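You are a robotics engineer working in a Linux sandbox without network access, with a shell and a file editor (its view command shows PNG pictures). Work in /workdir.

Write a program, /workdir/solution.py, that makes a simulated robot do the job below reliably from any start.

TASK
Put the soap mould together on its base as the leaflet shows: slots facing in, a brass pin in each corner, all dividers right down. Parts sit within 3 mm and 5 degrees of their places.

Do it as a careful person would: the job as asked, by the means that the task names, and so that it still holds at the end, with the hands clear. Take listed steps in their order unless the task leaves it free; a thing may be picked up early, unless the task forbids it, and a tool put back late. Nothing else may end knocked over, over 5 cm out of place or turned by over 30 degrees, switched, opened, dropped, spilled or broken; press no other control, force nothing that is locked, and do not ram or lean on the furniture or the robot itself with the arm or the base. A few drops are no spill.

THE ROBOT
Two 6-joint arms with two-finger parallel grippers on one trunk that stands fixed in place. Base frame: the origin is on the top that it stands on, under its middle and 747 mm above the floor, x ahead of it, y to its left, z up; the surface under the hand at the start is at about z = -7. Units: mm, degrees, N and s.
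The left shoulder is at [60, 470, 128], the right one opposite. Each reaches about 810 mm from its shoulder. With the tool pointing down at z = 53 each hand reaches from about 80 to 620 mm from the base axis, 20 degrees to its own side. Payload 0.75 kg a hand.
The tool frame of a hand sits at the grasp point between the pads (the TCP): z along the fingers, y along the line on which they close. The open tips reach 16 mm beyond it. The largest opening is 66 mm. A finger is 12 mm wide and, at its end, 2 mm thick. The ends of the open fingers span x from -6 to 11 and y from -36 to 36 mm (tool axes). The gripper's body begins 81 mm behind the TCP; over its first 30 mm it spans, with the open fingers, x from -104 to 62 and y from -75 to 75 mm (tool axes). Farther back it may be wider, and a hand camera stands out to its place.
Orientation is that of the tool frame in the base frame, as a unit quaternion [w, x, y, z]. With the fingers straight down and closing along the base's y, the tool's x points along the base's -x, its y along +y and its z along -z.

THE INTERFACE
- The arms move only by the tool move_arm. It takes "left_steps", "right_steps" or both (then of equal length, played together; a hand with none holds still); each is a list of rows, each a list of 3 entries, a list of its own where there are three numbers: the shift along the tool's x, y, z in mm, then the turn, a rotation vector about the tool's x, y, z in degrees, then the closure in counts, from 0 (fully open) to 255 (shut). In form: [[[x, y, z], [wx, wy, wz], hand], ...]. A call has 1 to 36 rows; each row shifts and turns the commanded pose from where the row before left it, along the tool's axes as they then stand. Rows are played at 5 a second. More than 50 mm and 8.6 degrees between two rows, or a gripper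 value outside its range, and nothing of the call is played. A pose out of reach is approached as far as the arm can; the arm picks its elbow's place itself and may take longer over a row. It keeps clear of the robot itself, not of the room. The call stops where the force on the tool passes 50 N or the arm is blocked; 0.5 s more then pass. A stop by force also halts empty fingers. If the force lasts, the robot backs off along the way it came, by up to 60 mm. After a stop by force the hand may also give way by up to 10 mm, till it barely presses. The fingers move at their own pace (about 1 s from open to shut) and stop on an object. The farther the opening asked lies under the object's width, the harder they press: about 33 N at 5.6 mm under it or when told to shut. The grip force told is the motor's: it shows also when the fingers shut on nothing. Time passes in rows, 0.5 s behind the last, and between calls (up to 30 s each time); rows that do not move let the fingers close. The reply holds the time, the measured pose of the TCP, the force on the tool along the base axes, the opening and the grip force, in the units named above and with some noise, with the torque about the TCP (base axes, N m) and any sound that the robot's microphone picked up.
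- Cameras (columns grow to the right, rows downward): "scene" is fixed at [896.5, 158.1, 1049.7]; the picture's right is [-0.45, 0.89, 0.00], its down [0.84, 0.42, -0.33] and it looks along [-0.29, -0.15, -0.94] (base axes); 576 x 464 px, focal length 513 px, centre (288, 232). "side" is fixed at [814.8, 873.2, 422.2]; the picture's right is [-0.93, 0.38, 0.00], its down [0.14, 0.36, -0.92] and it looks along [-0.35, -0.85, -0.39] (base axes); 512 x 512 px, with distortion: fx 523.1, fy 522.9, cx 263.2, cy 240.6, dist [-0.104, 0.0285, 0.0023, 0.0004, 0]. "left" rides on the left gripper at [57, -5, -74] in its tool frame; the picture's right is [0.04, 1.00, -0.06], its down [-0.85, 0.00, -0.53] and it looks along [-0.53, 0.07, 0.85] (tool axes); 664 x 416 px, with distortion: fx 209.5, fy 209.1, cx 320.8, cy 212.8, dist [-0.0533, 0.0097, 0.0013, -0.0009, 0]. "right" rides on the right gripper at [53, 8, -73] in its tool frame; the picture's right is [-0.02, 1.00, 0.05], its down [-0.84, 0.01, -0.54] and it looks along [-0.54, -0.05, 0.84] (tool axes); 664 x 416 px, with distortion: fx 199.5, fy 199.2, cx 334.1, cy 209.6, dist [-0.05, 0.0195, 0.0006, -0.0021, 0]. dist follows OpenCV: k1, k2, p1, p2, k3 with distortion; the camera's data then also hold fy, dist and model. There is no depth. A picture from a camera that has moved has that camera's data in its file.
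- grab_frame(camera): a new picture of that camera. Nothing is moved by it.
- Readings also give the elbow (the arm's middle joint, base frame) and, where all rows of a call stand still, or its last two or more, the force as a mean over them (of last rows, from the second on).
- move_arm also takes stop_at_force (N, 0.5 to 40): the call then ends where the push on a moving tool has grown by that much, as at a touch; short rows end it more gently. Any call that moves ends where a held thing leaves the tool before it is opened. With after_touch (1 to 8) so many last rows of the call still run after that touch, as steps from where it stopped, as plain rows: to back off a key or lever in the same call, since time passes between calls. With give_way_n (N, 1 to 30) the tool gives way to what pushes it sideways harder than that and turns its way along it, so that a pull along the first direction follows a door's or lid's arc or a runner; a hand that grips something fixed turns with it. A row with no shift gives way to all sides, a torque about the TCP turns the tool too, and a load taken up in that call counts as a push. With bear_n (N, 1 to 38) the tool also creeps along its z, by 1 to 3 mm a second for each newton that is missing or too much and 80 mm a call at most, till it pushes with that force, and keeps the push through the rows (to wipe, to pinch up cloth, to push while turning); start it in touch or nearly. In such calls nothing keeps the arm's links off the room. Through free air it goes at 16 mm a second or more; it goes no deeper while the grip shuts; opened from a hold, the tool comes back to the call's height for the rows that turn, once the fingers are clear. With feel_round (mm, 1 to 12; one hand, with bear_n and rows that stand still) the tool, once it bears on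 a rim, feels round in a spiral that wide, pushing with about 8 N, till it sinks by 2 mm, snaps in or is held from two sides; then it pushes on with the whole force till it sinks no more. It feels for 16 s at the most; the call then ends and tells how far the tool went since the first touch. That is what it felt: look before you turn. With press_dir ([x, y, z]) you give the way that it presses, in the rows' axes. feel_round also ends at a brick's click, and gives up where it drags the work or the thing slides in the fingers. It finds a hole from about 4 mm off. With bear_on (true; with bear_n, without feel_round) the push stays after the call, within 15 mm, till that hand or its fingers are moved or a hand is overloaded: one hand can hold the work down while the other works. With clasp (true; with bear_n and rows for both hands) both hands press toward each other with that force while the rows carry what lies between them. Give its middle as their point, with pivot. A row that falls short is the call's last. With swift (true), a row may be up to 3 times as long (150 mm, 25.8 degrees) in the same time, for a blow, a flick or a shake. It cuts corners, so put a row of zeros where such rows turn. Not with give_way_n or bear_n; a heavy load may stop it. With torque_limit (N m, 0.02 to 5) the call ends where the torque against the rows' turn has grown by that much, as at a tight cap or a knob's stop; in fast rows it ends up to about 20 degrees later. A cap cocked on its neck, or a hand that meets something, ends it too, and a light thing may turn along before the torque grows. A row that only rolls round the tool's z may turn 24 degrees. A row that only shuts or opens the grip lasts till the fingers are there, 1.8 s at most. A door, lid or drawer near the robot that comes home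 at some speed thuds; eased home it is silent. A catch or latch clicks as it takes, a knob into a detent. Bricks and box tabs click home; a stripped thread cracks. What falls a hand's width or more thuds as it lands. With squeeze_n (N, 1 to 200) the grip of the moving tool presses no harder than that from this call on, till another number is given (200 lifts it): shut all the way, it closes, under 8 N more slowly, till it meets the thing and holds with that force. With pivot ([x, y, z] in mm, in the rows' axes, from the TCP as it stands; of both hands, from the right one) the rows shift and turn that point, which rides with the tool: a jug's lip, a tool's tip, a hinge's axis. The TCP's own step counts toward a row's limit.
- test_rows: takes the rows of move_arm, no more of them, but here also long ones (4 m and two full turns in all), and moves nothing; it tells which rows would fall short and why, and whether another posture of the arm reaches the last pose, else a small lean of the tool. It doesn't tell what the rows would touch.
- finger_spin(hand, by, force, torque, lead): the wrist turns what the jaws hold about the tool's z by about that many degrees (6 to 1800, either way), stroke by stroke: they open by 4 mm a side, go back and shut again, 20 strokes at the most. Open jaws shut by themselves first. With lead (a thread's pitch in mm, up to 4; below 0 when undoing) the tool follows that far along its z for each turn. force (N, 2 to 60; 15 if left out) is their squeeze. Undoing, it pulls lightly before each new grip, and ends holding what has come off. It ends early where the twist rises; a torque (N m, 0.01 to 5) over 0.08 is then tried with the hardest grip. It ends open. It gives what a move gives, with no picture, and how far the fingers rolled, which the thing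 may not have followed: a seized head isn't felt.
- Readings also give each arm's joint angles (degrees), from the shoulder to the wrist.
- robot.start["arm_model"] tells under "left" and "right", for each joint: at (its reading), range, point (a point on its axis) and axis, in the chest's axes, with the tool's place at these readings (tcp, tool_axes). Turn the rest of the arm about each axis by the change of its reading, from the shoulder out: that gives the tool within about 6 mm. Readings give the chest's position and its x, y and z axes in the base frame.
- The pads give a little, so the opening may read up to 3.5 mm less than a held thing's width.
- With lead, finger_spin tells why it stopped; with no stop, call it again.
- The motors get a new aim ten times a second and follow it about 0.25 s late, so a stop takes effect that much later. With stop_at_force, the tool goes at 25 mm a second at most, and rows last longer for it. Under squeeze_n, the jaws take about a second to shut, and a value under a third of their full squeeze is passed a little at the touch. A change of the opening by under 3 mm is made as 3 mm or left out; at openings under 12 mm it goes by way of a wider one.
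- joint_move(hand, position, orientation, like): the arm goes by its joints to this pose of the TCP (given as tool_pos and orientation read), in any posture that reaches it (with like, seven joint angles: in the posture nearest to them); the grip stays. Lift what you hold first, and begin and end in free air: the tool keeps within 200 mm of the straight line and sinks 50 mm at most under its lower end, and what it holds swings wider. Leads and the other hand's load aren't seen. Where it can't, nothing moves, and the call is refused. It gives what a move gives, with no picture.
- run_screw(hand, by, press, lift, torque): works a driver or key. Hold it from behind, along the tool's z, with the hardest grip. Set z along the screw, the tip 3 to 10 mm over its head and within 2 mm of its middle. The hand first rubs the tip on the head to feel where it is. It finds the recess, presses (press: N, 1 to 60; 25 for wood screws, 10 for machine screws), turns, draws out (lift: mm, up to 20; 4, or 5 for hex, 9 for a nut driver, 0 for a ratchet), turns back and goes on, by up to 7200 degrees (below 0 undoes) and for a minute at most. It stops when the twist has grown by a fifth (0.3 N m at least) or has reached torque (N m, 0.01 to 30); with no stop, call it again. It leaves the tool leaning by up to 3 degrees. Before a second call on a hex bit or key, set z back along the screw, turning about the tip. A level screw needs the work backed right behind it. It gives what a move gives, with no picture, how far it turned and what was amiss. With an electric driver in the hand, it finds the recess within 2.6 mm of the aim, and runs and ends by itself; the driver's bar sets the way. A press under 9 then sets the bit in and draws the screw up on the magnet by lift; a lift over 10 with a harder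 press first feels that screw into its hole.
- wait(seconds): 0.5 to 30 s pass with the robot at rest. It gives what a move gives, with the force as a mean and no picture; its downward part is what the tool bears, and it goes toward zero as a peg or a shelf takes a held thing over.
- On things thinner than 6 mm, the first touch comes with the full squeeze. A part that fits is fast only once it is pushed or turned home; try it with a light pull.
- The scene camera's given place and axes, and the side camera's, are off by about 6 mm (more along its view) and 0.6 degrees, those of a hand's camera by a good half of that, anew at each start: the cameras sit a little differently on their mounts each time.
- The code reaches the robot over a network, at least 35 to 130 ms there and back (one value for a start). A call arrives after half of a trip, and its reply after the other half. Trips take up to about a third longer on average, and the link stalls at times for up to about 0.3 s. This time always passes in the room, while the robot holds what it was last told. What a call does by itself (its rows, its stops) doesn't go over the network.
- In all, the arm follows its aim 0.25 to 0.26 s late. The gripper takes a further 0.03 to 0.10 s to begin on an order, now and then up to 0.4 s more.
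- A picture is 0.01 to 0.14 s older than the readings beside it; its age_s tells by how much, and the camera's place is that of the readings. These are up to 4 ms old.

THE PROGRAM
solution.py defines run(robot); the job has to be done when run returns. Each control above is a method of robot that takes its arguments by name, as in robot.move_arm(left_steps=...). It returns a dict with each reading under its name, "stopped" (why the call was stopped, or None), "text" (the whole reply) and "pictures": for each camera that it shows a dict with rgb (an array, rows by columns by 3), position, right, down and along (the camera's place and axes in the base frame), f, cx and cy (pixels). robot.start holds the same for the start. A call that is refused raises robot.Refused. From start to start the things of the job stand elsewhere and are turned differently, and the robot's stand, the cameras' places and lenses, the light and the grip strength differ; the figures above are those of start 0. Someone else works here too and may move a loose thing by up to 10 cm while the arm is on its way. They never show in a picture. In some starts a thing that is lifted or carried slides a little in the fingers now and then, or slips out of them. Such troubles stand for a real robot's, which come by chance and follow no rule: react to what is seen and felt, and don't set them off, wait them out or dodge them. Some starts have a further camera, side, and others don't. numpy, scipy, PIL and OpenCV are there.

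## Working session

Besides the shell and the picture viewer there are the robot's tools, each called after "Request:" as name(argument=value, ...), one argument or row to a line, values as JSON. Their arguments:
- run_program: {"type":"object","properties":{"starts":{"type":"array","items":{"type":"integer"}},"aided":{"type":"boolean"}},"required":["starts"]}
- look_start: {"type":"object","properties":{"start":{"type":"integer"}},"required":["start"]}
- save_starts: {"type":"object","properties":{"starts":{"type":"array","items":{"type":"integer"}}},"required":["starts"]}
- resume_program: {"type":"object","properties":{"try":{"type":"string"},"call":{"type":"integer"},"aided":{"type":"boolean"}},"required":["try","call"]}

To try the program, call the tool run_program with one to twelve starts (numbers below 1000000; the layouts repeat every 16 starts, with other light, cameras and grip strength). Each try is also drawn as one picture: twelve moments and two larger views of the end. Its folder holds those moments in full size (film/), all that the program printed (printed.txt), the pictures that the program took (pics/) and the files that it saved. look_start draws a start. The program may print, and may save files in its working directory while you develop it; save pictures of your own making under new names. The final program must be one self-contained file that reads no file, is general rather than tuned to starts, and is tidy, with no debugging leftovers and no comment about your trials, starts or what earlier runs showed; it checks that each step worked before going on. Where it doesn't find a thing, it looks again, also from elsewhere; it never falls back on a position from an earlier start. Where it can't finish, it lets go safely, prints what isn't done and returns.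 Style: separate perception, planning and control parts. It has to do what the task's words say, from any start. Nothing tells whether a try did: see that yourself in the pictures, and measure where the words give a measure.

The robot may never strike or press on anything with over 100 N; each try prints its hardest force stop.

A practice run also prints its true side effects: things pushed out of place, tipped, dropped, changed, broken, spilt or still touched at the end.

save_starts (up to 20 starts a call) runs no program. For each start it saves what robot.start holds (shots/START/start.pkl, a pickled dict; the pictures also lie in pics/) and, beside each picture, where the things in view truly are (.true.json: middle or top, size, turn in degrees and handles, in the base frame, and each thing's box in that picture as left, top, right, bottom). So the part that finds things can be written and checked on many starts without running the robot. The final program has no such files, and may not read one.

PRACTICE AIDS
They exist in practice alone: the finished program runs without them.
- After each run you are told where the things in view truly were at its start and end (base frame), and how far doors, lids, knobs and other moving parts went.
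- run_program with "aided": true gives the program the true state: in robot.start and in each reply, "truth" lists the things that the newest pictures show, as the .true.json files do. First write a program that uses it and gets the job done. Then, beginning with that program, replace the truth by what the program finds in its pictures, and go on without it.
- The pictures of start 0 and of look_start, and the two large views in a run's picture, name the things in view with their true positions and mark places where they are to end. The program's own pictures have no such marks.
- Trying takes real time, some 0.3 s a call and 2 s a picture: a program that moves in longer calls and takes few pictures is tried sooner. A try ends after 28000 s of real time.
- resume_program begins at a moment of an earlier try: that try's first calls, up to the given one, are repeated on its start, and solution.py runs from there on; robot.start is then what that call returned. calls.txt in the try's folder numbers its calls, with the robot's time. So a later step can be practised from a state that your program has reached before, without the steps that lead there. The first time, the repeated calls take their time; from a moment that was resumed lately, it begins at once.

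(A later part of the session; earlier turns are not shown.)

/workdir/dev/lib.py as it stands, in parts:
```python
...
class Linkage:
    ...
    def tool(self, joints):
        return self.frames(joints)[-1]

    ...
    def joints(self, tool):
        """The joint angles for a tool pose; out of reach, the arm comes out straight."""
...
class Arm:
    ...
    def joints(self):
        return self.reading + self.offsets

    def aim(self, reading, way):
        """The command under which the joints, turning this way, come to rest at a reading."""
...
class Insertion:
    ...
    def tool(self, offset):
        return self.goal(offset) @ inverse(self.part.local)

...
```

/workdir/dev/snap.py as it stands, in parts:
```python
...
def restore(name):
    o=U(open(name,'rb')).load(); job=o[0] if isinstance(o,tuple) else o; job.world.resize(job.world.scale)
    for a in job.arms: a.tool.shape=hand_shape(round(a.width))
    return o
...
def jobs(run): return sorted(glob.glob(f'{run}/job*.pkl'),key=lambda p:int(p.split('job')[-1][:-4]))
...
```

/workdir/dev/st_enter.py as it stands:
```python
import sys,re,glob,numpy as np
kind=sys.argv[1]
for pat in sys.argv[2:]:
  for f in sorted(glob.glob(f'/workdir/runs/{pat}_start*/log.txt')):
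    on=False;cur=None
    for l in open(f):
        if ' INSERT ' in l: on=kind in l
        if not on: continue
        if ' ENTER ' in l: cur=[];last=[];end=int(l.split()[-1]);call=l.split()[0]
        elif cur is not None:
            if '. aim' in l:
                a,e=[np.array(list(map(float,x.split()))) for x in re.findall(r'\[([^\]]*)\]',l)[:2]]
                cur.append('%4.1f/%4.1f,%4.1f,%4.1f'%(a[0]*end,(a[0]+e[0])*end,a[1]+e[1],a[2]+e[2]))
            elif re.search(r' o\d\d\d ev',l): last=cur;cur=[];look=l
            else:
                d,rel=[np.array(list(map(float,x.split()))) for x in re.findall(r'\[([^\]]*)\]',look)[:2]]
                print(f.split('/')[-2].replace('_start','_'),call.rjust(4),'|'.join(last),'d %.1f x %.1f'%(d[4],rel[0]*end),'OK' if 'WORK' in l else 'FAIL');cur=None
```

```bash
cd /workdir && sed -i "s/elif re.search(r' o\\\\d\\\\d\\\\d ev',l): last/elif re.search(r' o\\\\d\\\\d\\\\d ev.* rel',l): last/" dev/st_enter.py && python dev/st_enter.py 'short wall' 021 023 | cut -c1-190; sed -n 1,58p src/e_finding.py
```

```text
021_19  175 -2.3/-2.4,-1.0,20.0| 1.9/ 0.7,-2.7,21.0| 2.6/ 0.5,-0.6,16.2| 3.0/ 1.4,-1.8,14.9| 0.9/ 0.8,-1.4,10.5| 0.0/-0.5,-0.9, 6.8 d 0.2 x -0.6 FAIL
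021_19  226 -2.2/-1.1,-1.6,21.6| 1.4/ 0.1,-1.6,21.3| 2.6/ 1.2,-1.6,21.2| 2.8/ 1.3,-0.2,16.6| 0.9/ 0.2,-1.7,11.9| 0.4/ 0.2,-1.8, 7.9 d -0.1 x 0.4 FAIL
021_24  342 -2.5/-4.6, 0.2,33.7|-2.5/-0.7,-6.3,18.7|-2.5/-1.2,-4.0,21.4|-2.5/-2.0,-3.5,23.4 d -13.5 x 4.3 FAIL
021_24  374 -2.0/ 2.7,-6.0,27.9|-2.0/ 2.8,-7.5,26.1|-2.0/ 1.9,-9.0,25.3|-2.0/ 3.1,-11.0,23.6 d 0.1 x 2.8 FAIL
021_24  437 -2.4/-2.3,-2.5,27.6 d 0.1 x -2.4 FAIL
021_24  447 -1.7/-2.0,-1.2,29.4|-1.7/-1.9,-1.2,28.9 d 0.0 x -2.3 FAIL
021_24  459 -2.5/-3.2,-2.0,26.5|-2.5/-1.3, 0.5,29.0|-2.5/-1.9,-0.3,29.1 d -0.2 x -2.0 FAIL
021_24  471 -1.7/-1.9,-3.5,28.7 d -0.1 x -2.4 FAIL
021_24  482 -1.8/-3.0,-2.2,26.3|-1.8/-2.8,-2.3,26.3|-1.8/-2.0,-1.4,29.5|-1.8/ 0.1,-1.9,29.2 d -0.1 x -1.1 FAIL
021_24  497 -1.5/-1.2,-1.4,27.3 d -0.1 x -1.0 FAIL
021_24  511 -1.8/-1.9,-2.4,30.3|-1.8/-1.2,-0.9,28.2|-1.8/-2.2,-0.5,28.3|-1.8/-1.2,-1.7,28.4 d 0.0 x -2.3 FAIL
021_24  531 -2.8/-3.8, 0.6,28.5|-2.8/-3.5, 0.0,29.2|-2.8/-3.5, 0.0,29.2|-2.8/-2.7,-0.6,27.9 d 0.0 x -2.5 FAIL
021_24  545 -2.8/-4.3,-4.3,27.3|-2.8/-3.0,-3.7,27.1 d 0.1 x -3.3 FAIL
021_24  556 -1.4/-1.6,-0.5,28.6 d -0.0 x -2.2 FAIL
021_24  570 -0.9/-1.8,-3.7,27.3|-0.9/ 0.0,-3.6,28.9|-0.9/-0.6,-3.3,28.9 d 0.1 x -1.7 FAIL
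021_24  604 -3.1/-3.4,-2.9,27.8|-3.1/-2.7,-1.6,27.8 d 0.0 x -3.6 FAIL
021_24  622 -0.8/-1.4,-1.6,28.3 d 0.2 x -1.6 FAIL
021_24  640 -3.2/-5.4,-1.2,28.0|-3.2/-2.7, 0.1,27.9 d 0.1 x -3.0 FAIL
021_24  658 -0.9/-1.2,-3.6,27.8|-0.9/-0.6,-4.0,26.3|-0.9/-0.5,-3.3,26.2|-0.9/-0.4,-3.1,26.2 d 0.1 x -0.8 FAIL
021_24  683 -2.5/-2.6,-0.7,28.8|-2.5/-2.2,-1.4,28.6 d 0.1 x -2.9 FAIL
021_24  695 -0.1/ 0.8,-0.4,28.3|-0.1/ 0.2,-1.9,27.9|-0.1/ 0.2,-2.1,27.9|-0.1/ 0.2,-2.1,27.7 d 0.0 x -0.3 FAIL
021_24  712 -3.2/-2.6,-2.1,28.5|-3.2/-2.1,-2.2,28.2|-3.2/-3.1,-1.4,29.0 d 0.1 x -4.2 FAIL
021_24  726 -1.5/-1.4, 1.2,28.6|-1.5/-1.2, 0.4,28.8 d 0.4 x -1.5 FAIL
021_24  750 -4.0/-4.6,-4.2,27.5|-4.0/-3.9,-3.8,28.5|-4.0/-3.4,-2.7,29.0 d -0.0 x -4.4 FAIL
021_24  763 -0.0/-0.1,-0.6,28.1|-0.0/-0.2,-0.2,27.4 d -0.0 x -0.7 FAIL
021_24  776 -2.4/-2.9,-3.9,27.8|-2.4/-2.9,-3.9,27.8|-2.4/-2.9,-4.0,28.3|-2.4/-2.0,-2.6,28.2 d 0.1 x -3.0 FAIL
021_24  807 -2.8/-2.5,-1.9,27.8 d 0.0 x -3.0 FAIL
021_24  823 -1.1/-1.7,-1.3,29.4 d -0.2 x -2.0 FAIL
021_24  840 -2.9/-3.6, 0.2,27.5|-2.9/-3.8, 0.5,27.6|-2.9/-3.8, 0.5,27.6|-2.9/-3.3,-0.2,27.8 d -0.1 x -3.5 FAIL
021_24  860 -1.2/-1.1,-2.8,29.0 d 0.1 x -1.6 FAIL
021_24  876 -2.1/-1.7,-1.4,26.7 d -0.0 x -2.1 FAIL
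021_24  893 -0.4/-0.1, 0.0,28.7|-0.4/-0.8,-1.0,28.3|-0.4/-0.2,-1.7,28.9 d -0.0 x -0.5 FAIL
021_24  910 -2.9/-2.8,-1.1,28.6 d 0.1 x -3.0 FAIL
021_24  932 -2.0/-2.3,-0.2,28.6 d 0.1 x -2.7 FAIL
021_24  950 -3.7/-4.7,-3.8,27.0|-3.7/-4.8,-3.7,27.0|-3.7/-4.1,-4.1,27.7|-3.7/-2.9,-2.9,28.2 d -0.0 x -3.9 FAIL
021_24  965 -0.4/-0.7, 0.7,29.3|-0.4/-0.0, 0.7,27.2 d -0.1 x -1.1 FAIL
021_24  977 -2.0/-1.6,-3.1,28.3 d 0.0 x -2.4 FAIL
021_24 1010 -3.1/-3.1,-1.2,28.6 d 0.0 x -4.1 FAIL
021_24 1026 -0.7/-1.7,-1.3,27.9|-0.7/-1.1,-0.9,27.7|-0.7/ 0.4,-2.1,26.6|-0.7/-0.3,-1.6,30.7 d -0.1 x -0.7 FAIL
021_24 1045 -3.3/-2.6,-0.3,26.8|-3.3/-3.8,-0.7,27.2|-3.3/-4.1, 0.4,27.7|-3.3/-2.7,-0.3,29.6 d 0.2 x -4.0 FAIL
021_24 1059 -0.7/-0.4,-2.3,28.6|-0.7/-0.9,-3.2,28.2 d -0.0 x -1.6 FAIL
021_24 1077 -2.6/-3.4,-1.9,27.5|-2.6/-3.7,-1.7,27.9|-2.6/-3.7,-1.7,27.9|-2.6/-1.6,-1.8,28.8 d 0.2 x -3.1 FAIL
021_24 1091 -0.1/ 0.8,-1.1,28.0|-0.1/ 0.1,-0.8,28.3 d -0.1 x 0.1 FAIL
021_24 1121 -3.2/-3.7,-0.8,28.0|-3.2/-3.3,-1.4,29.3 d -0.2 x -3.9 FAIL
021_24 1138 -1.5/-2.2, 0.4,29.2|-1.5/-2.1, 0.4,28.5 d 0.2 x -2.6 FAIL
021_24 1150 -4.2/-4.4,-3.1,28.3 d -0.1 x -4.3 FAIL
021_24 1162  0.2/-0.1, 0.1,28.8 d 0.1 x -0.5 FAIL
021_24 1174 -2.4/-2.4,-2.8,28.0 d -0.3 x -2.4 FAIL
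021_24 1205 -3.1/-2.8,-0.6,28.3|-3.1/-1.7,-1.4,28.6|-3.1/-1.9,-1.6,28.6|-3.1/-3.3,-0.7,28.4 d 0.1 x -4.0 FAIL
021_24 1226 -0.9/-2.1,-1.2,29.1|-0.9/-1.8,-2.0,28.5|-0.9/-0.8,-1.5,26.6 d 0.1 x -1.6 FAIL
021_24 1240 -3.2/-2.2,-0.2,28.7|-3.2/-2.1, 1.0,29.2|-3.2/-2.5, 0.6,29.3|-3.2/-3.2, 0.3,28.1 d 0.0 x -3.3 FAIL
021_24 1260 -0.9/-0.7,-2.3,28.9 d 0.1 x -1.2 FAIL
021_24 1271 -2.5/-3.3,-2.0,27.3|-2.5/-2.4,-0.7,28.3 d 0.1 x -3.0 FAIL
021_24 1287 -0.0/-0.0,-1.3,28.5 d -0.2 x -0.4 FAIL
021_24 1304 -3.2/-3.9,-2.3,28.6|-3.2/-3.2,-2.2,27.5|-3.2/-3.2,-1.8,27.6 d 0.2 x -4.2 FAIL
021_24 1318 -1.6/-1.4, 1.4,29.8|-1.6/-1.1, 0.8,29.4|-1.6/-1.9,-0.4,28.8|-1.6/-1.7,-0.1,26.7 d 0.1 x -2.1 FAIL
021_24 1333 -4.1/-3.6,-3.2,27.0 d -0.2 x -3.5 FAIL
021_24 1345  0.1/ 0.3, 0.0,27.3 d -0.0 x -0.1 FAIL
021_24 1362 -2.4/-2.9,-2.2,29.2|-2.4/-2.4,-2.5,29.1 d -0.2 x -2.9 FAIL
021_24 1396 -3.3/-3.6,-2.2,28.0|-3.3/-3.6,-1.7,27.7 d -0.0 x -4.0 FAIL
021_24 1417 -0.7/-2.3,-0.1,29.5|-0.7/-1.8,-0.8,30.2|-0.7/-0.7,-1.8,28.6 d 0.1 x -1.5 FAIL
021_24 1430 -3.4/-2.5,-1.4,27.8|-3.4/-3.2,-0.1,28.4 d 0.1 x -4.2 FAIL
021_24 1442 -0.6/-1.3,-2.8,28.5 d 0.0 x -1.4 FAIL
021_24 1456 -2.6/-3.1,-2.7,28.5|-2.6/-2.0,-1.5,28.4 d 0.1 x -2.5 FAIL
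021_24 1475  0.1/ 1.4,-0.8,29.1| 0.1/ 1.1,-1.8,27.9| 0.1/ 0.5,-2.0,27.7 d 0.1 x -0.4 FAIL
021_24 1493 -3.3/-1.4,-0.4,27.0|-3.3/-3.2,-1.7,28.7 d -0.1 x -3.7 FAIL
021_24 1509 -1.5/-1.0, 0.6,28.8|-1.5/-1.0, 0.2,28.8 d 0.0 x -1.5 FAIL
021_24 1522 -4.2/-5.1,-4.4,28.2|-4.2/-4.3,-3.7,27.2 d 0.1 x -4.6 FAIL
021_24 1535  0.2/ 0.9, 0.7,28.5| 0.2/ 0.1,-0.6,27.6 d -0.1 x -0.3 FAIL
021_24 1552 -2.4/-2.4,-3.1,28.5 d -0.0 x -3.0 FAIL
021_24 1583 -1.9/-2.3,-1.8,26.2|-1.9/-2.2,-1.9,26.5|-1.9/-2.9,-1.3,29.2|-1.9/-1.1,-1.5,28.6 d 0.3 x -3.7 FAIL
021_24 1598 -1.0/-0.9,-1.5,29.0 d 0.1 x -1.5 FAIL
021_24 1610 -3.1/-3.3,-0.3,27.5 d 0.0 x -3.8 FAIL
021_24 1622 -1.0/-1.2,-2.8,29.1 d 0.2 x -1.2 FAIL
021_24 1645 -2.3/-2.0,-1.7,27.5 d -0.0 x -2.3 FAIL
021_24 1663 -0.3/-0.0,-0.9,28.4|-0.3/-0.6,-2.0,28.5 d -0.1 x -1.2 FAIL
021_24 1682 -3.0/-3.3,-1.2,27.1 d -0.1 x -3.6 FAIL
021_24 1697 -1.8/-1.1, 0.1,29.4|-1.8/-1.3, 0.2,29.4 d 0.0 x -1.8 FAIL
021_24 1709 -3.8/-4.9,-2.1,27.1|-3.8/-3.3,-3.1,28.5 d -0.0 x -3.7 FAIL
021_24 1727 -0.2/-1.1, 0.5,28.3|-0.2/-0.2, 0.7,28.4 d -0.0 x -0.7 FAIL
021_24 1742 -2.1/-2.6,-3.0,27.4 d 0.0 x -3.3 FAIL
021_24 1772 -3.3/-2.7,-2.5,28.1|-3.3/-3.5,-1.1,28.7 d 0.1 x -4.3 FAIL
021_24 1791 -0.6/ 0.4,-0.8,28.2|-0.6/-0.1,-1.9,26.6|-0.6/-1.4,-2.0,27.8|-0.6/-1.2,-1.1,29.7 d -0.0 x -1.4 FAIL
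021_24 1811 -3.4/-3.7, 0.5,28.6|-3.4/-2.3, 0.8,29.4|-3.4/-4.9,-1.4,25.9|-3.4/-3.2,-0.3,28.1 d 0.0 x -3.7 FAIL
021_24 1829 -0.6/-1.2,-2.6,28.2|-0.6/-0.6,-3.7,28.0|-0.6/-0.9,-2.9,28.8 d 0.0 x -1.2 FAIL
021_24 1847 -2.7/-3.7,-2.0,28.7|-2.7/-2.2,-0.4,29.5|-2.7/-2.4,-1.3,28.3 d -0.0 x -2.4 FAIL
021_24 1873  0.0/-0.9,-0.7,29.2| 0.0/-0.2,-0.8,28.5| 0.0/-0.4,-1.1,28.5| 0.0/ 0.5,-2.1,28.2 d 0.0 x -0.8 FAIL
021_24 1888 -3.4/-2.5,-1.6,27.9|-3.4/-2.9,-1.6,27.9 d 0.2 x -4.3 FAIL
021_24 1900 -1.4/-1.9, 0.9,29.0|-1.4/-1.5, 0.9,28.5|-1.4/ 0.3,-1.3,26.9|-1.4/-0.9, 0.0,28.6 d -0.3 x -1.6 FAIL
021_24 1914 -4.1/-4.2,-2.5,28.1 d -0.4 x -4.4 FAIL
021_24 1932  0.1/ 0.2, 0.1,29.3 d 0.0 x -0.6 FAIL
021_24 1944 -2.6/-2.5,-4.9,28.6|-2.6/-2.8,-3.5,28.1 d 0.0 x -3.5 FAIL
021_24 1972 -3.2/-3.5,-2.0,26.9|-3.2/-2.8,-2.6,27.0|-3.2/-2.6,-1.6,28.1 d 0.1 x -3.9 FAIL
021_24 1985 -0.8/-1.5,-1.3,28.5 d -0.2 x -1.8 FAIL
021_24 2001 -3.1/-4.3,-0.6,29.2|-3.1/-2.7, 0.2,27.8 d 0.2 x -4.0 FAIL
021_24 2014 -0.8/-1.7,-1.7,29.4|-0.8/-1.0,-2.8,28.2 d -0.2 x -1.7 FAIL
021_24 2031 -2.6/-3.8,-1.7,27.0|-2.6/-0.3,-0.8,30.4|-2.6/-1.9,-1.8,27.5|-2.6/-3.1,-1.8,27.2 d -0.1 x -3.0 FAIL
021_24 2058 -0.1/-0.0,-1.7,28.6 d -0.2 x -0.9 FAIL
021_24 2070 -3.2/-3.3,-1.7,27.5 d -0.0 x -4.1 FAIL
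021_24 2082 -1.6/-1.7, 0.3,29.0 d -0.0 x -2.1 FAIL
021_24 2094 -4.1/-4.0,-2.4,27.3|-4.1/-3.8,-2.9,27.1 d 0.1 x -4.2 FAIL
021_24 2107 -0.0/-0.2, 0.5,28.6 d -0.0 x -0.8 FAIL
021_24 2122 -2.4/-3.7,-5.1,26.4|-2.4/-2.9,-2.9,27.4 d -0.2 x -3.2 FAIL
021_27  188 -2.3/-1.8,-1.0,22.5| 1.6/ 1.0,-2.5,21.0| 2.1/ 1.8,-2.6,20.8| 2.0/ 2.0,-0.7,17.8|-0.2/-0.8,-1.5,13.8| 0.1/ 0.1,-1.0, 8.3 d -0.0 x 0.1 FAIL
021_27  231 -2.1/-1.4,-1.0,22.4| 1.8/ 1.5,-2.4,22.9| 2.3/ 1.4,-2.4,22.9| 2.7/ 1.2,-2.4,16.1| 0.9/ 1.0,-1.0,13.1| 0.1/ 0.8,-1.7,10.4 d -0.2 x 0.8 FAIL
021_29  144 -2.5/-3.1,-1.8,23.6| 2.0/ 0.7,-1.6,23.5| 2.5/ 1.2,-1.8,23.8| 2.5/ 1.8,-1.8,19.6| 0.1/ 1.4,-3.1,16.0|-1.1/-2.3,-0.2,12.4 d -0.0 x -2.1 FAIL
021_29  199 -1.9/-5.7,-1.7,18.9|-1.9/-3.9,-1.2,20.8|-1.9/-3.7,-2.4,31.3|-1.9/-4.8,-1.2,25.3 d 9.0 x -0.2 FAIL
021_29  253 -2.1/-2.8,-1.7,21.3| 2.5/ 1.1,-0.7,19.7| 2.9/ 1.7,-0.8,19.9| 2.8/ 1.2,-2.2,15.8| 1.0/ 0.3,-1.1, 7.4 d -0.1 x 0.3 FAIL
023_16  158 -2.6/-3.4,-3.2,21.8| 2.0/ 0.2,-2.1,21.6| 2.6/ 1.1,-0.6,23.6| 2.6/ 0.2,-1.9,21.0| 1.0/-0.5,-2.4,16.0| 0.5/-0.2,-0.6,11.4 d 0.0 x -0.6 OK
023_16  219 -1.9/-1.8,-1.9,24.3| 2.3/ 1.4,-0.9,23.4| 2.8/ 2.0,-0.6,23.9| 2.8/ 1.5,-1.0,22.3| 1.0/ 0.7,-1.5,18.6| 0.5/ 0.6,-3.1,11.3 d 0.0 x 0.0 OK
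023_17  148 -1.8/-3.3,-0.1,19.0| 3.2/ 1.0,-1.5,18.5| 3.7/ 3.0,-1.1,20.3| 3.0/ 2.8,-1.4,16.8| 0.5/ 0.8,-0.4,15.4| 0.2/-0.5,-0.3,10.9 d -3.6 x 2.0 FAIL
023_17  169 -1.3/-1.7,-0.9,23.5| 3.2/ 2.2,-1.6,20.0| 3.4/ 2.5,-0.7,15.8| 0.6/-0.0, 0.7,11.8| 0.5/-0.0,-2.6, 8.3 d 0.1 x 0.5 OK
023_17  221 -1.9/-4.2, 0.6,23.7| 3.4/ 1.7,-2.3,23.7| 3.4/ 1.1,-0.3,24.2| 3.8/ 2.4,-1.2,20.8| 1.2/ 0.0,-2.2,20.7| 1.0/-0.3,-1.8,14.5| 1.0/-0.1,-2.0,10.2 d -3.0 x 1.1 OK
023_18  173 -2.2/-1.5,-1.2,23.3| 1.6/ 0.1,-1.1,22.5| 2.7/ 0.5,-2.0,23.4| 3.3/ 2.3,-0.6,19.7| 0.7/ 0.5,-1.0,14.7| 0.2/ 0.7, 0.0,11.8 d -0.1 x -0.1 OK
023_18  232 -1.7/-2.2,-1.3,25.9| 2.8/ 2.6,-0.6,25.3| 2.7/ 2.1,-2.0,24.7| 2.9/ 1.3,-1.5,21.2| 1.3/ 1.0,-2.5,15.4| 0.7/ 1.0,-0.5, 9.6 d 0.1 x 0.9 OK
023_20  151 -2.5/-2.7,-0.7,23.5| 1.8/ 3.5, 0.5,23.3| 0.8/ 1.2,-1.3,21.8| 1.3/ 1.3,-1.4,18.6|-0.5/ 0.0,-0.4,14.2|-0.7/ 0.0,-0.4,11.8 d -0.1 x -0.2 OK
023_20  211 -1.8/-3.1,-1.7,24.2| 3.1/ 1.6,-0.6,21.9| 3.3/ 2.6,-2.4,22.6| 2.9/ 1.8,-2.9,18.6| 1.0/ 1.0,-2.0,13.9| 0.4/-0.1,-0.6,11.4 d -0.2 x 0.1 OK
023_21  170 -2.3/-4.6, 1.2,25.0| 3.0/ 1.5,-2.5,21.9| 2.9/ 2.0,-1.5,21.4| 2.5/ 1.8,-1.8,17.5| 0.3/ 0.6,-0.7,13.5|-0.3/ 0.6,-1.3, 7.5 d 0.1 x 0.4 OK
023_21  224 -2.1/-1.7,-2.0,21.7| 1.9/ 1.3,-1.3,20.1| 2.3/ 1.2,-1.5,20.2| 2.7/ 1.4,-1.7,19.2| 0.8/-0.8,-0.5,16.4| 1.0/ 0.7,-2.5,10.4 d 0.3 x 0.4 OK
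023_22  186 -1.9/-3.0,-1.4,23.6| 2.9/ 1.4,-2.1,22.9| 3.2/ 2.1, 0.3,22.9| 3.0/ 1.4,-2.2,18.3| 1.2/ 0.2,-2.3,15.7| 0.8/ 0.3,-0.9, 9.7 d 0.1 x 0.6 OK
023_22  246 -2.0/-2.2,-2.2,22.9| 2.4/ 2.4,-2.1,21.6| 2.2/ 1.3,-1.1,19.8| 0.7/ 1.4,-1.6,17.7|-0.1/-0.3,-1.8,10.7 d -0.1 x -0.6 OK
023_25  156 -2.2/-2.8,-1.2,20.4| 2.3/ 1.7,-0.3,20.8| 2.4/ 2.5,-0.7,20.2| 2.0/ 2.5,-1.4,16.5|-0.4/ 0.2,-1.4,11.5|-0.4/-0.2,-0.1,10.3 d -0.1 x -0.1 OK
023_25  208 -1.8/-0.7,-2.2,20.2| 1.8/ 1.5,-1.5,20.8| 2.5/ 2.2,-1.1,17.7| 0.5/ 0.9,-1.7,14.3| 0.1/ 0.5,-1.8, 8.6 d -0.0 x 0.6 OK
023_26  145 -2.3/-1.9,-0.9,21.5| 1.7/ 1.7,-3.1,20.8| 1.9/ 1.7,-2.1,20.0| 2.0/ 2.7,-0.9,17.7|-0.6/ 0.1,-2.0,13.8|-0.6/-0.8,-0.9, 8.0 d -0.2 x -0.9 OK
023_26  187 -2.0/-1.7,-0.7,19.5| 2.0/ 1.1,-0.6,19.2| 2.6/ 1.6,-1.7,23.4| 2.9/ 1.3,-1.0,16.9| 1.1/ 0.6,-1.9,11.4| 0.6/-0.2,-1.3, 9.9 d 0.0 x -0.2 OK

# ======================================================================================================
# Perception: finding things of unknown place
# ======================================================================================================

WORKSPACE = np.array([(60.0, -760.0), (860.0, 760.0)])
TONE_SPREAD = {WOOD: (0.35, 0.25, 0.35), WHITE: (0.35, 0.22, 0.22), BLUE: (0.55, 0.35, 0.3)}


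@dataclass
class Posture:
    """How a kind of thing may rest: its poses over a level spot, and the plain face that then shows."""

    kind: str
    poses: np.ndarray
    face: np.ndarray
    material: int

    def probes(self):
        """Points just inside the face's edges, points just outside, and the edge that each is on."""
        inside, outside = [], []
        for a, b, c in zip(self.face, np.roll(self.face, -1, 0), np.roll(self.face, -2, 0)):
            count = int(np.clip(length(b - a) / 14, 2, 12))
            points = a + np.outer(np.arange(count) + 0.5, b - a) / count
            points = points[np.abs(points[:, 0]) > (26 if self.kind == CROSS_DIVIDER else -1)]
            inside.append(points + unit(c - b) * min(4, length(c - b) / 2))
            outside.append(points - unit(c - b) * 4)
        return np.vstack(inside + outside), np.repeat(np.arange(4), [len(points) for points in inside])


def postures(kind, scale):
    """The usual posture of a kind first, then the one it falls into."""
    def rectangle(x, y, z):
        return np.array([(-x, -y, z), (x, -y, z), (x, y, z), (-x, y, z)]) * scale

    both_ways = turn('z', [0, 180])
    if kind in THICKNESS:
        x, y, z, material = {BASE: (112.5, 65.5, LINER_TOP, WHITE), WALL_BOARD: (135, 115, 0, BLUE),
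                             PIN_BOARD: (125, 95, 0, BLUE)}[kind]
        poses = shift(z=THICKNESS[kind] * scale) @ both_ways[:1 + (kind == PIN_BOARD)]
        return [Posture(kind, poses, rectangle(x, y, z + THICKNESS[kind]), material)]
    x, y, z = SLABS[kind]
    material = WOOD if kind in WALLS else WHITE
    flat = shift(z=y * scale) @ both_ways @ turn('x', 90) @ shift(z=-z / 2 * scale)
    return [Posture(kind, both_ways[:1], rectangle(x, y, z), material),
            Posture(kind, flat, rectangle(x, z / 2, 2 * y), material)]


class Scan:
    """A picture together with what the known bodies hide and explain in it."""

    def __init__(self, view, bodies):
        self.view = view
        grid = np.mgrid[1:view.size[1]:3, 1:view.size[0]:3][::-1].transpose(1, 2, 0)
        depth, _, material, _ = cast(bodies, view.eye, view.rays(grid.reshape(-1, 2)))
        self.depth, material = (cv2.resize(np.float32(a).reshape(grid.shape[:2]), view.size.tolist(),
                                           interpolation=cv2.INTER_NEAREST) for a in (depth.clip(0, 9e3), material))
        near_wood, near_pin = (cv2.dilate(np.float32(material == m), np.ones((7, 7))) for m in (WOOD, BRASS))
```

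```bash
cd /workdir
cat src/h_control.py
```

```text
# ======================================================================================================
# Control
# ======================================================================================================


class Arm:
    """One arm, steered joint by joint so that the joints' sag and friction can be made up for."""

    FRICTION = np.array([0.15, 0.51, 0.18, 0.14, 0.17, 0.2])
    ENDS = np.array([(-173, -101, 21, -174, 0, -174), (173, 69, 175, 174, 125, 174)])
    STIFFNESS = np.array([2.0, 2.6, 4.5, 1.0, 2.4, 1.0]) * 1000

    def __init__(self, robot, side):
        self.robot, self.side = robot, side
        self.outward = 1 if side == 'left' else -1
        self.linkage = Linkage(np.add(robot.start['chest position'], (60, 470 * self.outward, 0.2)))
        self.root = Node('correction by sight', np.eye(4))
        self.tool = Node('hand', np.eye(4), parent=self.root)
        self.offsets, self.opening = np.zeros(6), FULL_OPENING
        self.load = self.grasp = None
        self.read(robot.start)
        self.given_mount = self.mount = inverse(self.tool.pose) @ camera_pose(robot.start['pictures'][side])
        self.drift, self.way = np.zeros(6), np.zeros(6)
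        self.command = self.aim(self.reading, 0)
        self.long_moves = 0

    @property
    def joints(self):
        return self.reading + self.offsets

    def aim(self, reading, way):
        """The command under which the joints, turning this way, come to rest at a reading."""
        frames = self.linkage.frames(reading)
        upper, fore, hand = np.diff([frames[k][:3, 3] @ frames[0][:3, 0] for k in (0, 2, 3, 5)]) / 1000
        lever = np.cross(frames[5][:3, 3] - frames[3][:3, 3], -UP) / 1000
        sag = np.array([0, 3.8 * upper + 2.8 * fore + 0.3 * hand, 1.5 * fore + 0.9 * hand,
                        1.8 * lever @ frames[3][:3, 2], 0.65 * lever @ frames[4][:3, 1], 0])
        return reading + self.drift - sag + way * (self.FRICTION + 0.4 * np.abs(sag))

    def read(self, reply):
        rotation = Rotation.from_quat(np.roll(reply[f'{self.side}_orientation'], -1)).as_matrix()
        pose = frame(rotation, reply[f'{self.side}_tool_pos'])
        told = np.delete(reply[f'{self.side}_joint angles'], 2) * np.where([1, 0, 0, 1, 0, 1], -self.outward, 1)
        rough = self.linkage.tool(told)
        miss = np.r_[pose[:3, 3] - rough[:3, 3], to_twist(pose @ inverse(rough))[3:]]
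        system = np.vstack([self.linkage.jacobian(told), 1.5 * np.eye(6)])
        self.reading = told + np.linalg.lstsq(system, np.r_[miss, np.zeros(6)], rcond=None)[0]
        self.width = reply[f'{self.side}_width']
        self.tool.local, self.tool.shape = self.linkage.tool(self.joints), hand_shape(round(self.width))

    def calibrate(self, offsets, mount):
        self.offsets, self.mount = offsets, mount
        self.tool.local = self.linkage.tool(self.joints)

    def posture(self, poses):
        return self.linkage.joints(inverse(self.root.pose) @ poses)

    def leeway(self, joints):
        """How far the joint that is nearest to its end can still turn."""
        return np.minimum(joints - self.offsets - self.ENDS[0], self.ENDS[1] - joints + self.offsets).min(-1)

    def play(self, commands, **options):
        """Sends joint commands as rows of tool steps."""
        closure = round(255 * (1 - self.opening / FULL_OPENING))
        rows = []
        for start, end in itertools.pairwise([self.command, *commands]):
            for count in itertools.count(2):
                poses = self.linkage.tool(np.linspace(start, end, count))
                steps = to_twist(inverse(poses[:-1]) @ poses[1:])
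                if length(steps[:, :3]).max() < 49 and length(steps[:, 3:]).max() < 8.4:
                    break
            rows += [[step[:3], step[3:], closure] for step in steps.tolist()]
        self.command = commands[-1]
        for first in range(0, len(rows), 36):
            try:
                reply = self.robot.move_arm(**{f'{self.side}_steps': rows[first:first + 36]}, **options)
                self.read(reply)
                stopped = reply['stopped']
            except self.robot.Refused as refusal:
                stopped = refusal
            if stopped:
                self.command, self.long_moves = self.aim(self.reading, 0), 0
                raise Trouble(f'the {self.side} arm stopped: {stopped}')

    def follow(self, path, learning=0.35):
        """Runs along joint angles, one set a row, and learns from where the joints end up."""
        commands, driven, reached = [self.command], np.zeros(6, bool), self.reading
        for target in np.asarray(path) - self.offsets:
            going = np.abs(target - reached) > 0.02
            way = np.where(going, np.sign(target - reached), self.way)
            if len(commands) == 1 and (way != self.way).any():
                commands.append(np.where(way != self.way, self.aim(reached, 0.7 * way), self.command))
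            self.way, driven, reached = way, driven | going, np.where(going, target, reached)
            commands.append(np.where(going, self.aim(target, way), commands[-1]))
        self.play(commands[1:])
        self.drift = self.drift + learning * driven * (self.command - self.aim(self.reading, self.way))

    def travel(self, corners):
        """A long move through joint postures. The drift of the command is reckoned out afterwards."""
        path, self.root.pose = [], np.eye(4)
        for start, end in itertools.pairwise([self.joints, *corners]):
            step = to_twist(inverse(self.linkage.tool(start)) @ self.linkage.tool(end))
            rows = max(length(step[:3]) / 32, length(step[3:]) / 6.5, np.abs(end - start).max() / 7.5)
            path += list(np.linspace(start, end, int(rows + 1.95))[1:])
        if path:
            before = path[-2] if len(path) > 1 else self.joints
            self.follow(path[:-1] + [before + share * (path[-1] - before) for share in (0.6, 0.9, 1)], 0)
        if len(path) > 3:
            self.drift = np.zeros(6)
            surprise = self.command - self.aim(self.reading, self.way)
            self.long_moves = 1 if np.abs(surprise[[0, 1, 2, 4]]).max() > 0.9 else self.long_moves + 1
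            self.command = self.command - surprise / min(self.long_moves, 8)
            self.drift = 0.4 * (self.command - self.aim(self.reading, self.way))

    def slide(self, pose, pace=10.0, free=True):
        """A straight move of so many mm a row, ending gently."""
        step = to_twist(inverse(self.tool.pose) @ pose)
        rows = int(max(length(step[:3]), 3 * length(step[3:])) / pace) + 1
        shares = np.r_[np.arange(1, rows), rows - 0.25, rows] / rows
        path = self.posture(between(self.tool.pose, pose, shares))
        if np.abs(np.diff([self.joints, *path], axis=0)).max() > 25 or self.leeway(path[-1]) < 0:
            raise Trouble(f'the {self.side} arm cannot go straight there')
        self.follow(path, 0.35 * free)

    def rise(self, height):
        """Goes straight up, as far as the arm's reach allows."""
        poses = shift(z=np.arange(height, 0, -5)) @ self.tool.pose
        path = self.posture(poses)
        fine = (np.abs(path - self.joints).max(1) < 50) & (self.leeway(path) > 0.1)
        if fine.any():
            self.slide(poses[fine][0], 8, False)

    def haul(self, poses):
        """Pulls something heavy along a path, making up for the lag that it causes."""
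        drift, path = self.drift, self.posture(poses)
        self.follow(np.vstack([np.linspace(a, b, 4)[1:] for a, b in itertools.pairwise([self.joints, *path])]), 0.7)
        if 3 < self.miss(poses[-1]) < 30:
            self.follow(path[[-1, -1]], 0)
        self.drift = drift
        self.relax()

    def miss(self, pose):
        step = to_twist(inverse(self.tool.pose) @ pose)
        return max(length(step[:3]), 2 * length(step[3:]))

    def settle(self, pose, tolerance=0.9):
        """Goes to a pose in free air and corrects until it is there."""
        for _ in range(4):
            if self.miss(pose) < tolerance:
                break
            self.slide(pose)

    def press(self, forces):
        """Bears on what the tool touches with one force after the other, a row each. The last one stays."""
        torques = np.degrees(np.asarray(forces, float) @ self.linkage.jacobian(self.joints)[:3])
        self.play([self.aim(self.reading, np.clip(8 * twist, -1, 1)) + twist for twist in torques / self.STIFFNESS])

    def relax(self):
        self.way = np.zeros(6)
        self.play([self.aim(self.reading, 0)])

    def grip(self, opening, squeeze=200):
        rows = 2 + int(abs(opening - self.width) / 13)
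        self.opening = opening
        self.play([self.command] * rows, squeeze_n=squeeze)

    def holds(self, width):
        return max(width - 3.5, 0.3 * width) < self.width < width + 3

    def take(self, part, grasp):
        """Shuts the fingers on a part, which centres it between the pads."""
        self.grip(0)
        if not self.holds(grasp.widths):
            self.grip(opening_for(max(grasp.widths, self.width), 8))
            raise Trouble(f'the {part.kind} is not between the fingers')
        part.ride_on(self.tool)
        part.local = from_twist(to_twist(part.local @ grasp.poses) * (1, 0, 1, 0, 1, 0)) @ inverse(grasp.poses)
        self.load, self.grasp = part, grasp

    def check_load(self):
        if not self.holds(self.grasp.widths):
            raise Trouble(f'the {self.load.kind} has slipped out')

    def let_go(self, slack=8):
        if self.load is not None and self.load.parent is self.tool:
            self.load.ride_on(None)
        self.load = self.grasp = None
        self.grip(opening_for(self.width + 1, slack))
```

```bash
cd /workdir/dev && export OMP_NUM_THREADS=1 OPENBLAS_NUM_THREADS=1 && cat > t_fric.py <<'E'
from snap import *
np.set_printoptions(precision=2)
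for run in sorted(glob.glob('/workdir/runs/023_start*')):
    J=pickle.load(open(run+'/joints.pkl','rb')); job=restore(jobs(run)[0]); arms={a.side:a for a in job.arms}
    for side,a in arms.items():
        a.drift=np.zeros(6)
        R=[j for j in J if j[0]==side]
        first=[];later=[];up=[];dn=[]; X=[[] for _ in range(6)]
        for p,j in zip(R,R[1:]):
            _,calls,learn,rows,load,r0,w0,d0,t,w,c,r=j
            if learn!=0.35: continue
            e=(a.linkage.tool(r)-a.linkage.tool(t))[:3,3]; dz=(a.linkage.tool(t)-a.linkage.tool(r0))[2,3]
            (first if p[2]==0 and p[3]>6 else up if dz>0 else dn).append(e)
            if p[2]==0.35:
                res=(c-a.aim(r,w))-(p[10]-a.aim(p[11],p[9])); f=(a.aim(r,w)-a.aim(r,p[9]))
                for k in range(6):
                    if w[k]!=p[9][k]: X[k].append(res[k]/f[k])
        s=lambda e:'n%3d z %4.1f±%3.1f min %5.1f xy %3.1f'%(len(e),np.mean(e,0)[2],np.std(e,0)[2],np.min(e,0)[2],np.sqrt(np.mean(np.square(e)[:,:2]))) if len(e) else '-'
        print(run[-2:],side[0],'first',s(first),'| up',s(up),'| dn',s(dn),'| fr',np.array([np.median(x) for x in X]))
E
python t_fric.py
```

```text
16 l first n 21 z -1.2±1.9 min  -7.0 xy 0.8 | up n 50 z -1.0±2.4 min -10.6 xy 0.7 | dn n 34 z -0.1±1.2 min  -1.9 xy 0.7 | fr [-0.22 -0.00 -0.30 -0.27 -0.26 -0.08]
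16 r first n 12 z -0.2±0.9 min  -2.4 xy 0.6 | up n 12 z -0.4±1.1 min  -2.3 xy 0.5 | dn n 15 z -0.0±0.8 min  -1.2 xy 0.5 | fr [ 0.00 -0.03 -0.11  0.08 -0.11 -0.15]
17 l first n 11 z  0.1±1.3 min  -1.7 xy 0.6 | up n  9 z  0.1±1.3 min  -1.2 xy 0.7 | dn n 19 z -0.4±1.5 min  -5.2 xy 0.6 | fr [-0.33 -0.02 -0.23 -0.58 -0.71 -0.45]
17 r first n  9 z -2.0±3.6 min -10.7 xy 1.0 | up n 21 z -1.2±2.6 min  -7.9 xy 0.6 | dn n 12 z -0.7±1.1 min  -2.3 xy 0.7 | fr [-0.43 -0.03 -0.30 -0.59 -0.83 -0.08]
18 l first n 23 z -0.9±2.8 min -12.6 xy 0.9 | up n 38 z -0.7±1.7 min  -4.7 xy 0.8 | dn n 30 z  0.0±1.1 min  -3.8 xy 0.7 | fr [-0.13 -0.06 -0.20 -0.38 -0.45 -0.27]
18 r first n 22 z -0.6±1.4 min  -3.9 xy 0.8 | up n 34 z -0.6±1.2 min  -3.3 xy 0.9 | dn n 27 z -0.1±1.2 min  -3.2 xy 0.6 | fr [-0.04 -0.01  0.01 -0.38 -0.47 -0.61]
20 l first n 20 z -0.3±3.6 min -15.4 xy 0.8 | up n 22 z -1.1±2.5 min -10.4 xy 0.5 | dn n 32 z -0.0±1.0 min  -2.5 xy 0.7 | fr [-0.17  0.01 -0.10 -0.42 -0.40 -0.25]
20 r first n 17 z -1.0±2.2 min  -8.6 xy 0.7 | up n 20 z -1.2±2.0 min  -8.9 xy 0.7 | dn n 17 z  0.1±0.7 min  -1.3 xy 0.6 | fr [-0.15  0.00 -0.08 -0.37 -0.36 -0.62]
21 l first n 26 z -0.9±2.2 min  -9.3 xy 0.8 | up n 54 z -0.2±1.5 min  -2.8 xy 0.6 | dn n 47 z -0.4±1.7 min  -4.8 xy 0.6 | fr [-0.29  0.01 -0.25 -0.54 -0.40 -0.44]
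21 r first n 16 z -1.8±3.5 min -11.3 xy 0.6 | up n 27 z -2.5±2.0 min  -5.7 xy 0.6 | dn n 12 z -0.0±0.6 min  -0.9 xy 0.4 | fr [-0.25  0.01 -0.35 -0.38 -0.36 -0.46]
22 l first n 94 z -0.2±1.5 min  -4.5 xy 1.0 | up n 77 z -0.1±1.3 min  -2.8 xy 0.8 | dn n122 z  0.0±1.2 min  -3.6 xy 0.7 | fr [-0.09  0.01 -0.13 -0.39 -0.25 -0.35]
22 r first n 80 z  0.2±1.7 min -11.7 xy 0.9 | up n 71 z -0.2±1.9 min  -9.9 xy 0.7 | dn n103 z  0.1±1.1 min  -5.8 xy 0.8 | fr [-0.29 -0.04 -0.00 -0.24 -0.10 -0.35]
25 l first n 21 z -0.3±2.8 min -11.5 xy 0.8 | up n 26 z -0.6±2.4 min -10.4 xy 0.7 | dn n 38 z  0.1±1.2 min  -3.7 xy 0.6 | fr [-0.03  0.01 -0.13 -0.32 -0.04 -0.18]
25 r first n 13 z -1.7±2.3 min  -8.0 xy 0.6 | up n 25 z -0.1±2.2 min  -3.8 xy 0.8 | dn n 22 z -0.5±1.1 min  -2.5 xy 0.6 | fr [-0.03  0.01 -0.36 -0.48 -0.34 -0.03]
26 l first n 14 z -0.3±1.2 min  -4.0 xy 0.6 | up n 18 z  0.1±1.0 min  -2.2 xy 0.7 | dn n 23 z -0.4±1.3 min  -3.8 xy 0.9 | fr [-0.29 -0.06 -0.06 -0.58 -0.29 -0.49]
26 r first n 24 z -0.9±2.1 min  -6.6 xy 0.9 | up n 38 z -0.2±1.8 min  -5.5 xy 0.7 | dn n 45 z -0.0±1.1 min  -3.5 xy 0.7 | fr [-0.16 -0.05 -0.09 -0.35 -0.55 -0.36]
```

```bash
cd /workdir/dev && export OMP_NUM_THREADS=1 OPENBLAS_NUM_THREADS=1 && cat > t_fric2.py <<'E'
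from snap import *
np.set_printoptions(precision=1)
n=0
for run in sorted(glob.glob('/workdir/runs/023_start*')):
    J=pickle.load(open(run+'/joints.pkl','rb')); job=restore(jobs(run)[0]); arms={a.side:a for a in job.arms}
    for side,a in arms.items():
        a.drift=np.zeros(6)
        R=[j for j in J if j[0]==side]
        for i in range(1,len(R)-2):
            p,j=R[i-1],R[i]
            ez=lambda j:(a.linkage.tool(j[11])-a.linkage.tool(j[8]))[2,3]
            if j[2]==0.35 and p[2]==0 and p[3]>6 and ez(j)<-8.5:
                print(run[-2:],side,j[1],j[4],'q',j[11].round())
                for k in R[i-1:i+3]: print('     rows',k[3],'ez %.1f'%ez(k),'move',(k[8]-k[5])[[1,2,4]],'err',(k[11]-k[8])[[1,2,4]],'cmd-read',(k[10]-k[11])[[1,2,4]],'drift',k[7][[1,2,4]])
E
python t_fric2.py
```

```text
17 right 149 short wall q [45.0 44.0 49.0 -8.0 85.0 57.0]
     rows 13 ez 14.1 move [ 16.8 -27.8  14.8] err [-1.5  0.1  0.1] cmd-read [-1.4 -0.3 -0.1] drift [-0.0 -0.1  0.1]
     rows 5 ez -10.7 move [ 5.2 -5.9  3.5] err [ 0.9  0.3 -0.4] cmd-read [-1.5 -1.1  0.6] drift [0.0 0.0 0.0]
     rows 3 ez -7.8 move [-0.9 -0.3  0.4] err [ 0.9 -0.2  0.3] cmd-read [-4.3 -0.7  0.0] drift [-0.3 -0.1  0.1]
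     rows 3 ez -7.9 move [-0.9  0.2 -0.3] err [ 0.4  0.7 -0.7] cmd-read [-4.1 -0.9  0.5] drift [-0.6 -0.0  0.0]
18 left 260  q [-29.0  47.0  45.0   2.0  66.0  -5.0]
     rows 31 ez 12.4 move [ 12.9 -27.8  18.7] err [-0.5 -1.4  1.2] cmd-read [-2.7  1.1 -1.3] drift [-0.1 -0.1  0.1]
     rows 4 ez -12.6 move [-0.3  6.1 -5.5] err [ 0.2  1.9 -1.6] cmd-read [-0.8 -2.0  1.4] drift [0.0 0.0 0.0]
     rows 3 ez -4.7 move [-0.2 -1.9  1.6] err [ 0.1  0.7 -0.3] cmd-read [-3.2 -2.2  1.0] drift [-0.1 -0.7  0.6]
     rows 2 ez -2.1 move [-0.1 -0.7  0.3] err [ 0.1  0.2 -0.1] cmd-read [-3.2 -2.0  0.9] drift [-0.1 -0.9  0.7]
20 left 238  q [-20.0  44.0  50.0  -2.0  85.0 151.0]
     rows 12 ez 14.4 move [ 23.3 -49.3  38.3] err [-1.5  0.0 -0.3] cmd-read [-1.6 -0.0 -0.1] drift [-0.1  0.1 -0.2]
     rows 5 ez -15.4 move [-0.2  6.2 -5.4] err [ 1.1  0.8 -0.3] cmd-read [-1.7 -0.9  0.1] drift [0.0 0.0 0.0]
     rows 3 ez -10.4 move [-1.1 -0.8  0.3] err [ 1.1 -0.1  0.2] cmd-read [-4.6 -1.0  0.0] drift [-0.4 -0.3  0.1]
     rows 3 ez -5.3 move [-1.1  0.1 -0.2] err [ 0.3  0.4 -0.4] cmd-read [-4.1 -0.7  0.3] drift [-0.8 -0.2  0.0]
20 right 433 long divider q [ 44.0  41.0  52.0  19.0  73.0 -45.0]
     rows 20 ez 12.6 move [ 39.1 -67.1  32.4] err [-0.9 -0.5  0.1] cmd-read [-2.1  0.6 -0.6] drift [-0.0  0.2 -0.3]
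     rows 4 ez -8.6 move [-1.1  5.4 -4.9] err [ 0.9 -0.1 -0.1] cmd-read [-3.6  0.2 -0.3] drift [ 0.3  0.3 -0.1]
     rows 3 ez -8.9 move [-0.9  0.1  0.1] err [0.7 0.2 0.1] cmd-read [-3.7 -0.0 -0.1] drift [-0.0  0.3 -0.1]
     rows 3 ez -2.0 move [-0.7 -0.2 -0.1] err [ 0.3 -0.1 -0.1] cmd-read [-3.5 -0.5 -0.2] drift [-0.2  0.2 -0.2]
21 left 971 cross divider q [-33.0  50.0  36.0 -16.0  73.0  40.0]
     rows 9 ez 10.4 move [ 27.1 -36.6  10.4] err [-0.5 -0.9  0.7] cmd-read [-2.7  1.0 -1.0] drift [-0.1  0.2 -0.0]
     rows 4 ez -9.3 move [ 4.1 -6.5  4.9] err [ 0.1  1.4 -0.8] cmd-read [-0.8 -2.2  1.0] drift [0.0 0.0 0.0]
     rows 3 ez 3.7 move [-0.1 -1.4  0.8] err [ 0.2 -1.0  0.6] cmd-read [-3.4 -0.3 -0.2] drift [-0.0 -0.5  0.3]
     rows 2 ez -4.5 move [-0.2  1.0 -0.6] err [ 0.2  0.4 -0.4] cmd-read [-3.5 -0.6  0.2] drift [-0.1 -0.1  0.1]
21 right 629 pin q [ 44.0  38.0  50.0   6.0  91.0 118.0]
     rows 21 ez 12.0 move [ 48.5 -53.8  -3.3] err [-1.1 -0.3  0.2] cmd-read [-1.6  0.2 -0.5] drift [ 0.0  0.1 -0.1]
     rows 6 ez -11.3 move [  8.6 -11.3  11.0] err [ 0.7  0.8 -0.6] cmd-read [-1.3 -1.6  0.8] drift [0.0 0.0 0.0]
     rows 3 ez -4.9 move [-0.7 -0.8  0.6] err [ 0.7 -0.4  0.1] cmd-read [-3.9 -0.7  0.3] drift [-0.3 -0.3  0.2]
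     rows 2 ez -5.6 move [-0.7  0.4 -0.1] err [ 0.6  0.0 -0.2] cmd-read [-4.0 -0.3  0.2] drift [-0.5 -0.2  0.2]
22 right 97 long wall q [ 38.0  47.0  47.0   2.0  76.0 -12.0]
     rows 16 ez 14.1 move [ 42.0 -64.2  21.6] err [-0.5 -1.7  1.3] cmd-read [-2.8  1.7 -1.4] drift [-0.2  0.1  0.0]
     rows 4 ez -11.7 move [ 0.4  2.5 -1.9] err [ 0.8  0.7 -0.8] cmd-read [-1.4 -0.8  0.6] drift [0.0 0.0 0.0]
     rows 3 ez -9.9 move [-0.8 -0.7  0.8] err [ 0.7  0.6 -0.6] cmd-read [-4.0 -1.7  1.0] drift [-0.3 -0.3  0.3]
     rows 3 ez -3.2 move [-0.7 -0.6  0.6] err [ 0.3  0.1 -0.1] cmd-read [-3.8 -1.4  0.7] drift [-0.5 -0.5  0.5]
25 left 233  q [-16.0  41.0  57.0   6.0  73.0 138.0]
     rows 13 ez 13.4 move [ 28.8 -59.6  53.5] err [-1.4  0.1  0.1] cmd-read [-1.8 -0.2 -0.4] drift [-0.2 -0.1 -0.1]
     rows 5 ez -11.5 move [-2.2 10.3 -9.5] err [ 1.3 -0.2 -0.0] cmd-read [-4.2  0.1 -0.2] drift [0.0 0.0 0.0]
     rows 3 ez -10.4 move [-1.3  0.2  0.0] err [ 0.8  0.3 -0.2] cmd-read [-4.2 -0.4  0.4] drift [-0.4  0.1  0.0]
     rows 3 ez -3.5 move [-0.8 -0.3  0.2] err [ 0.7 -0.6  0.2] cmd-read [-4.3 -0.4  0.1] drift [-0.7 -0.1  0.1]
```

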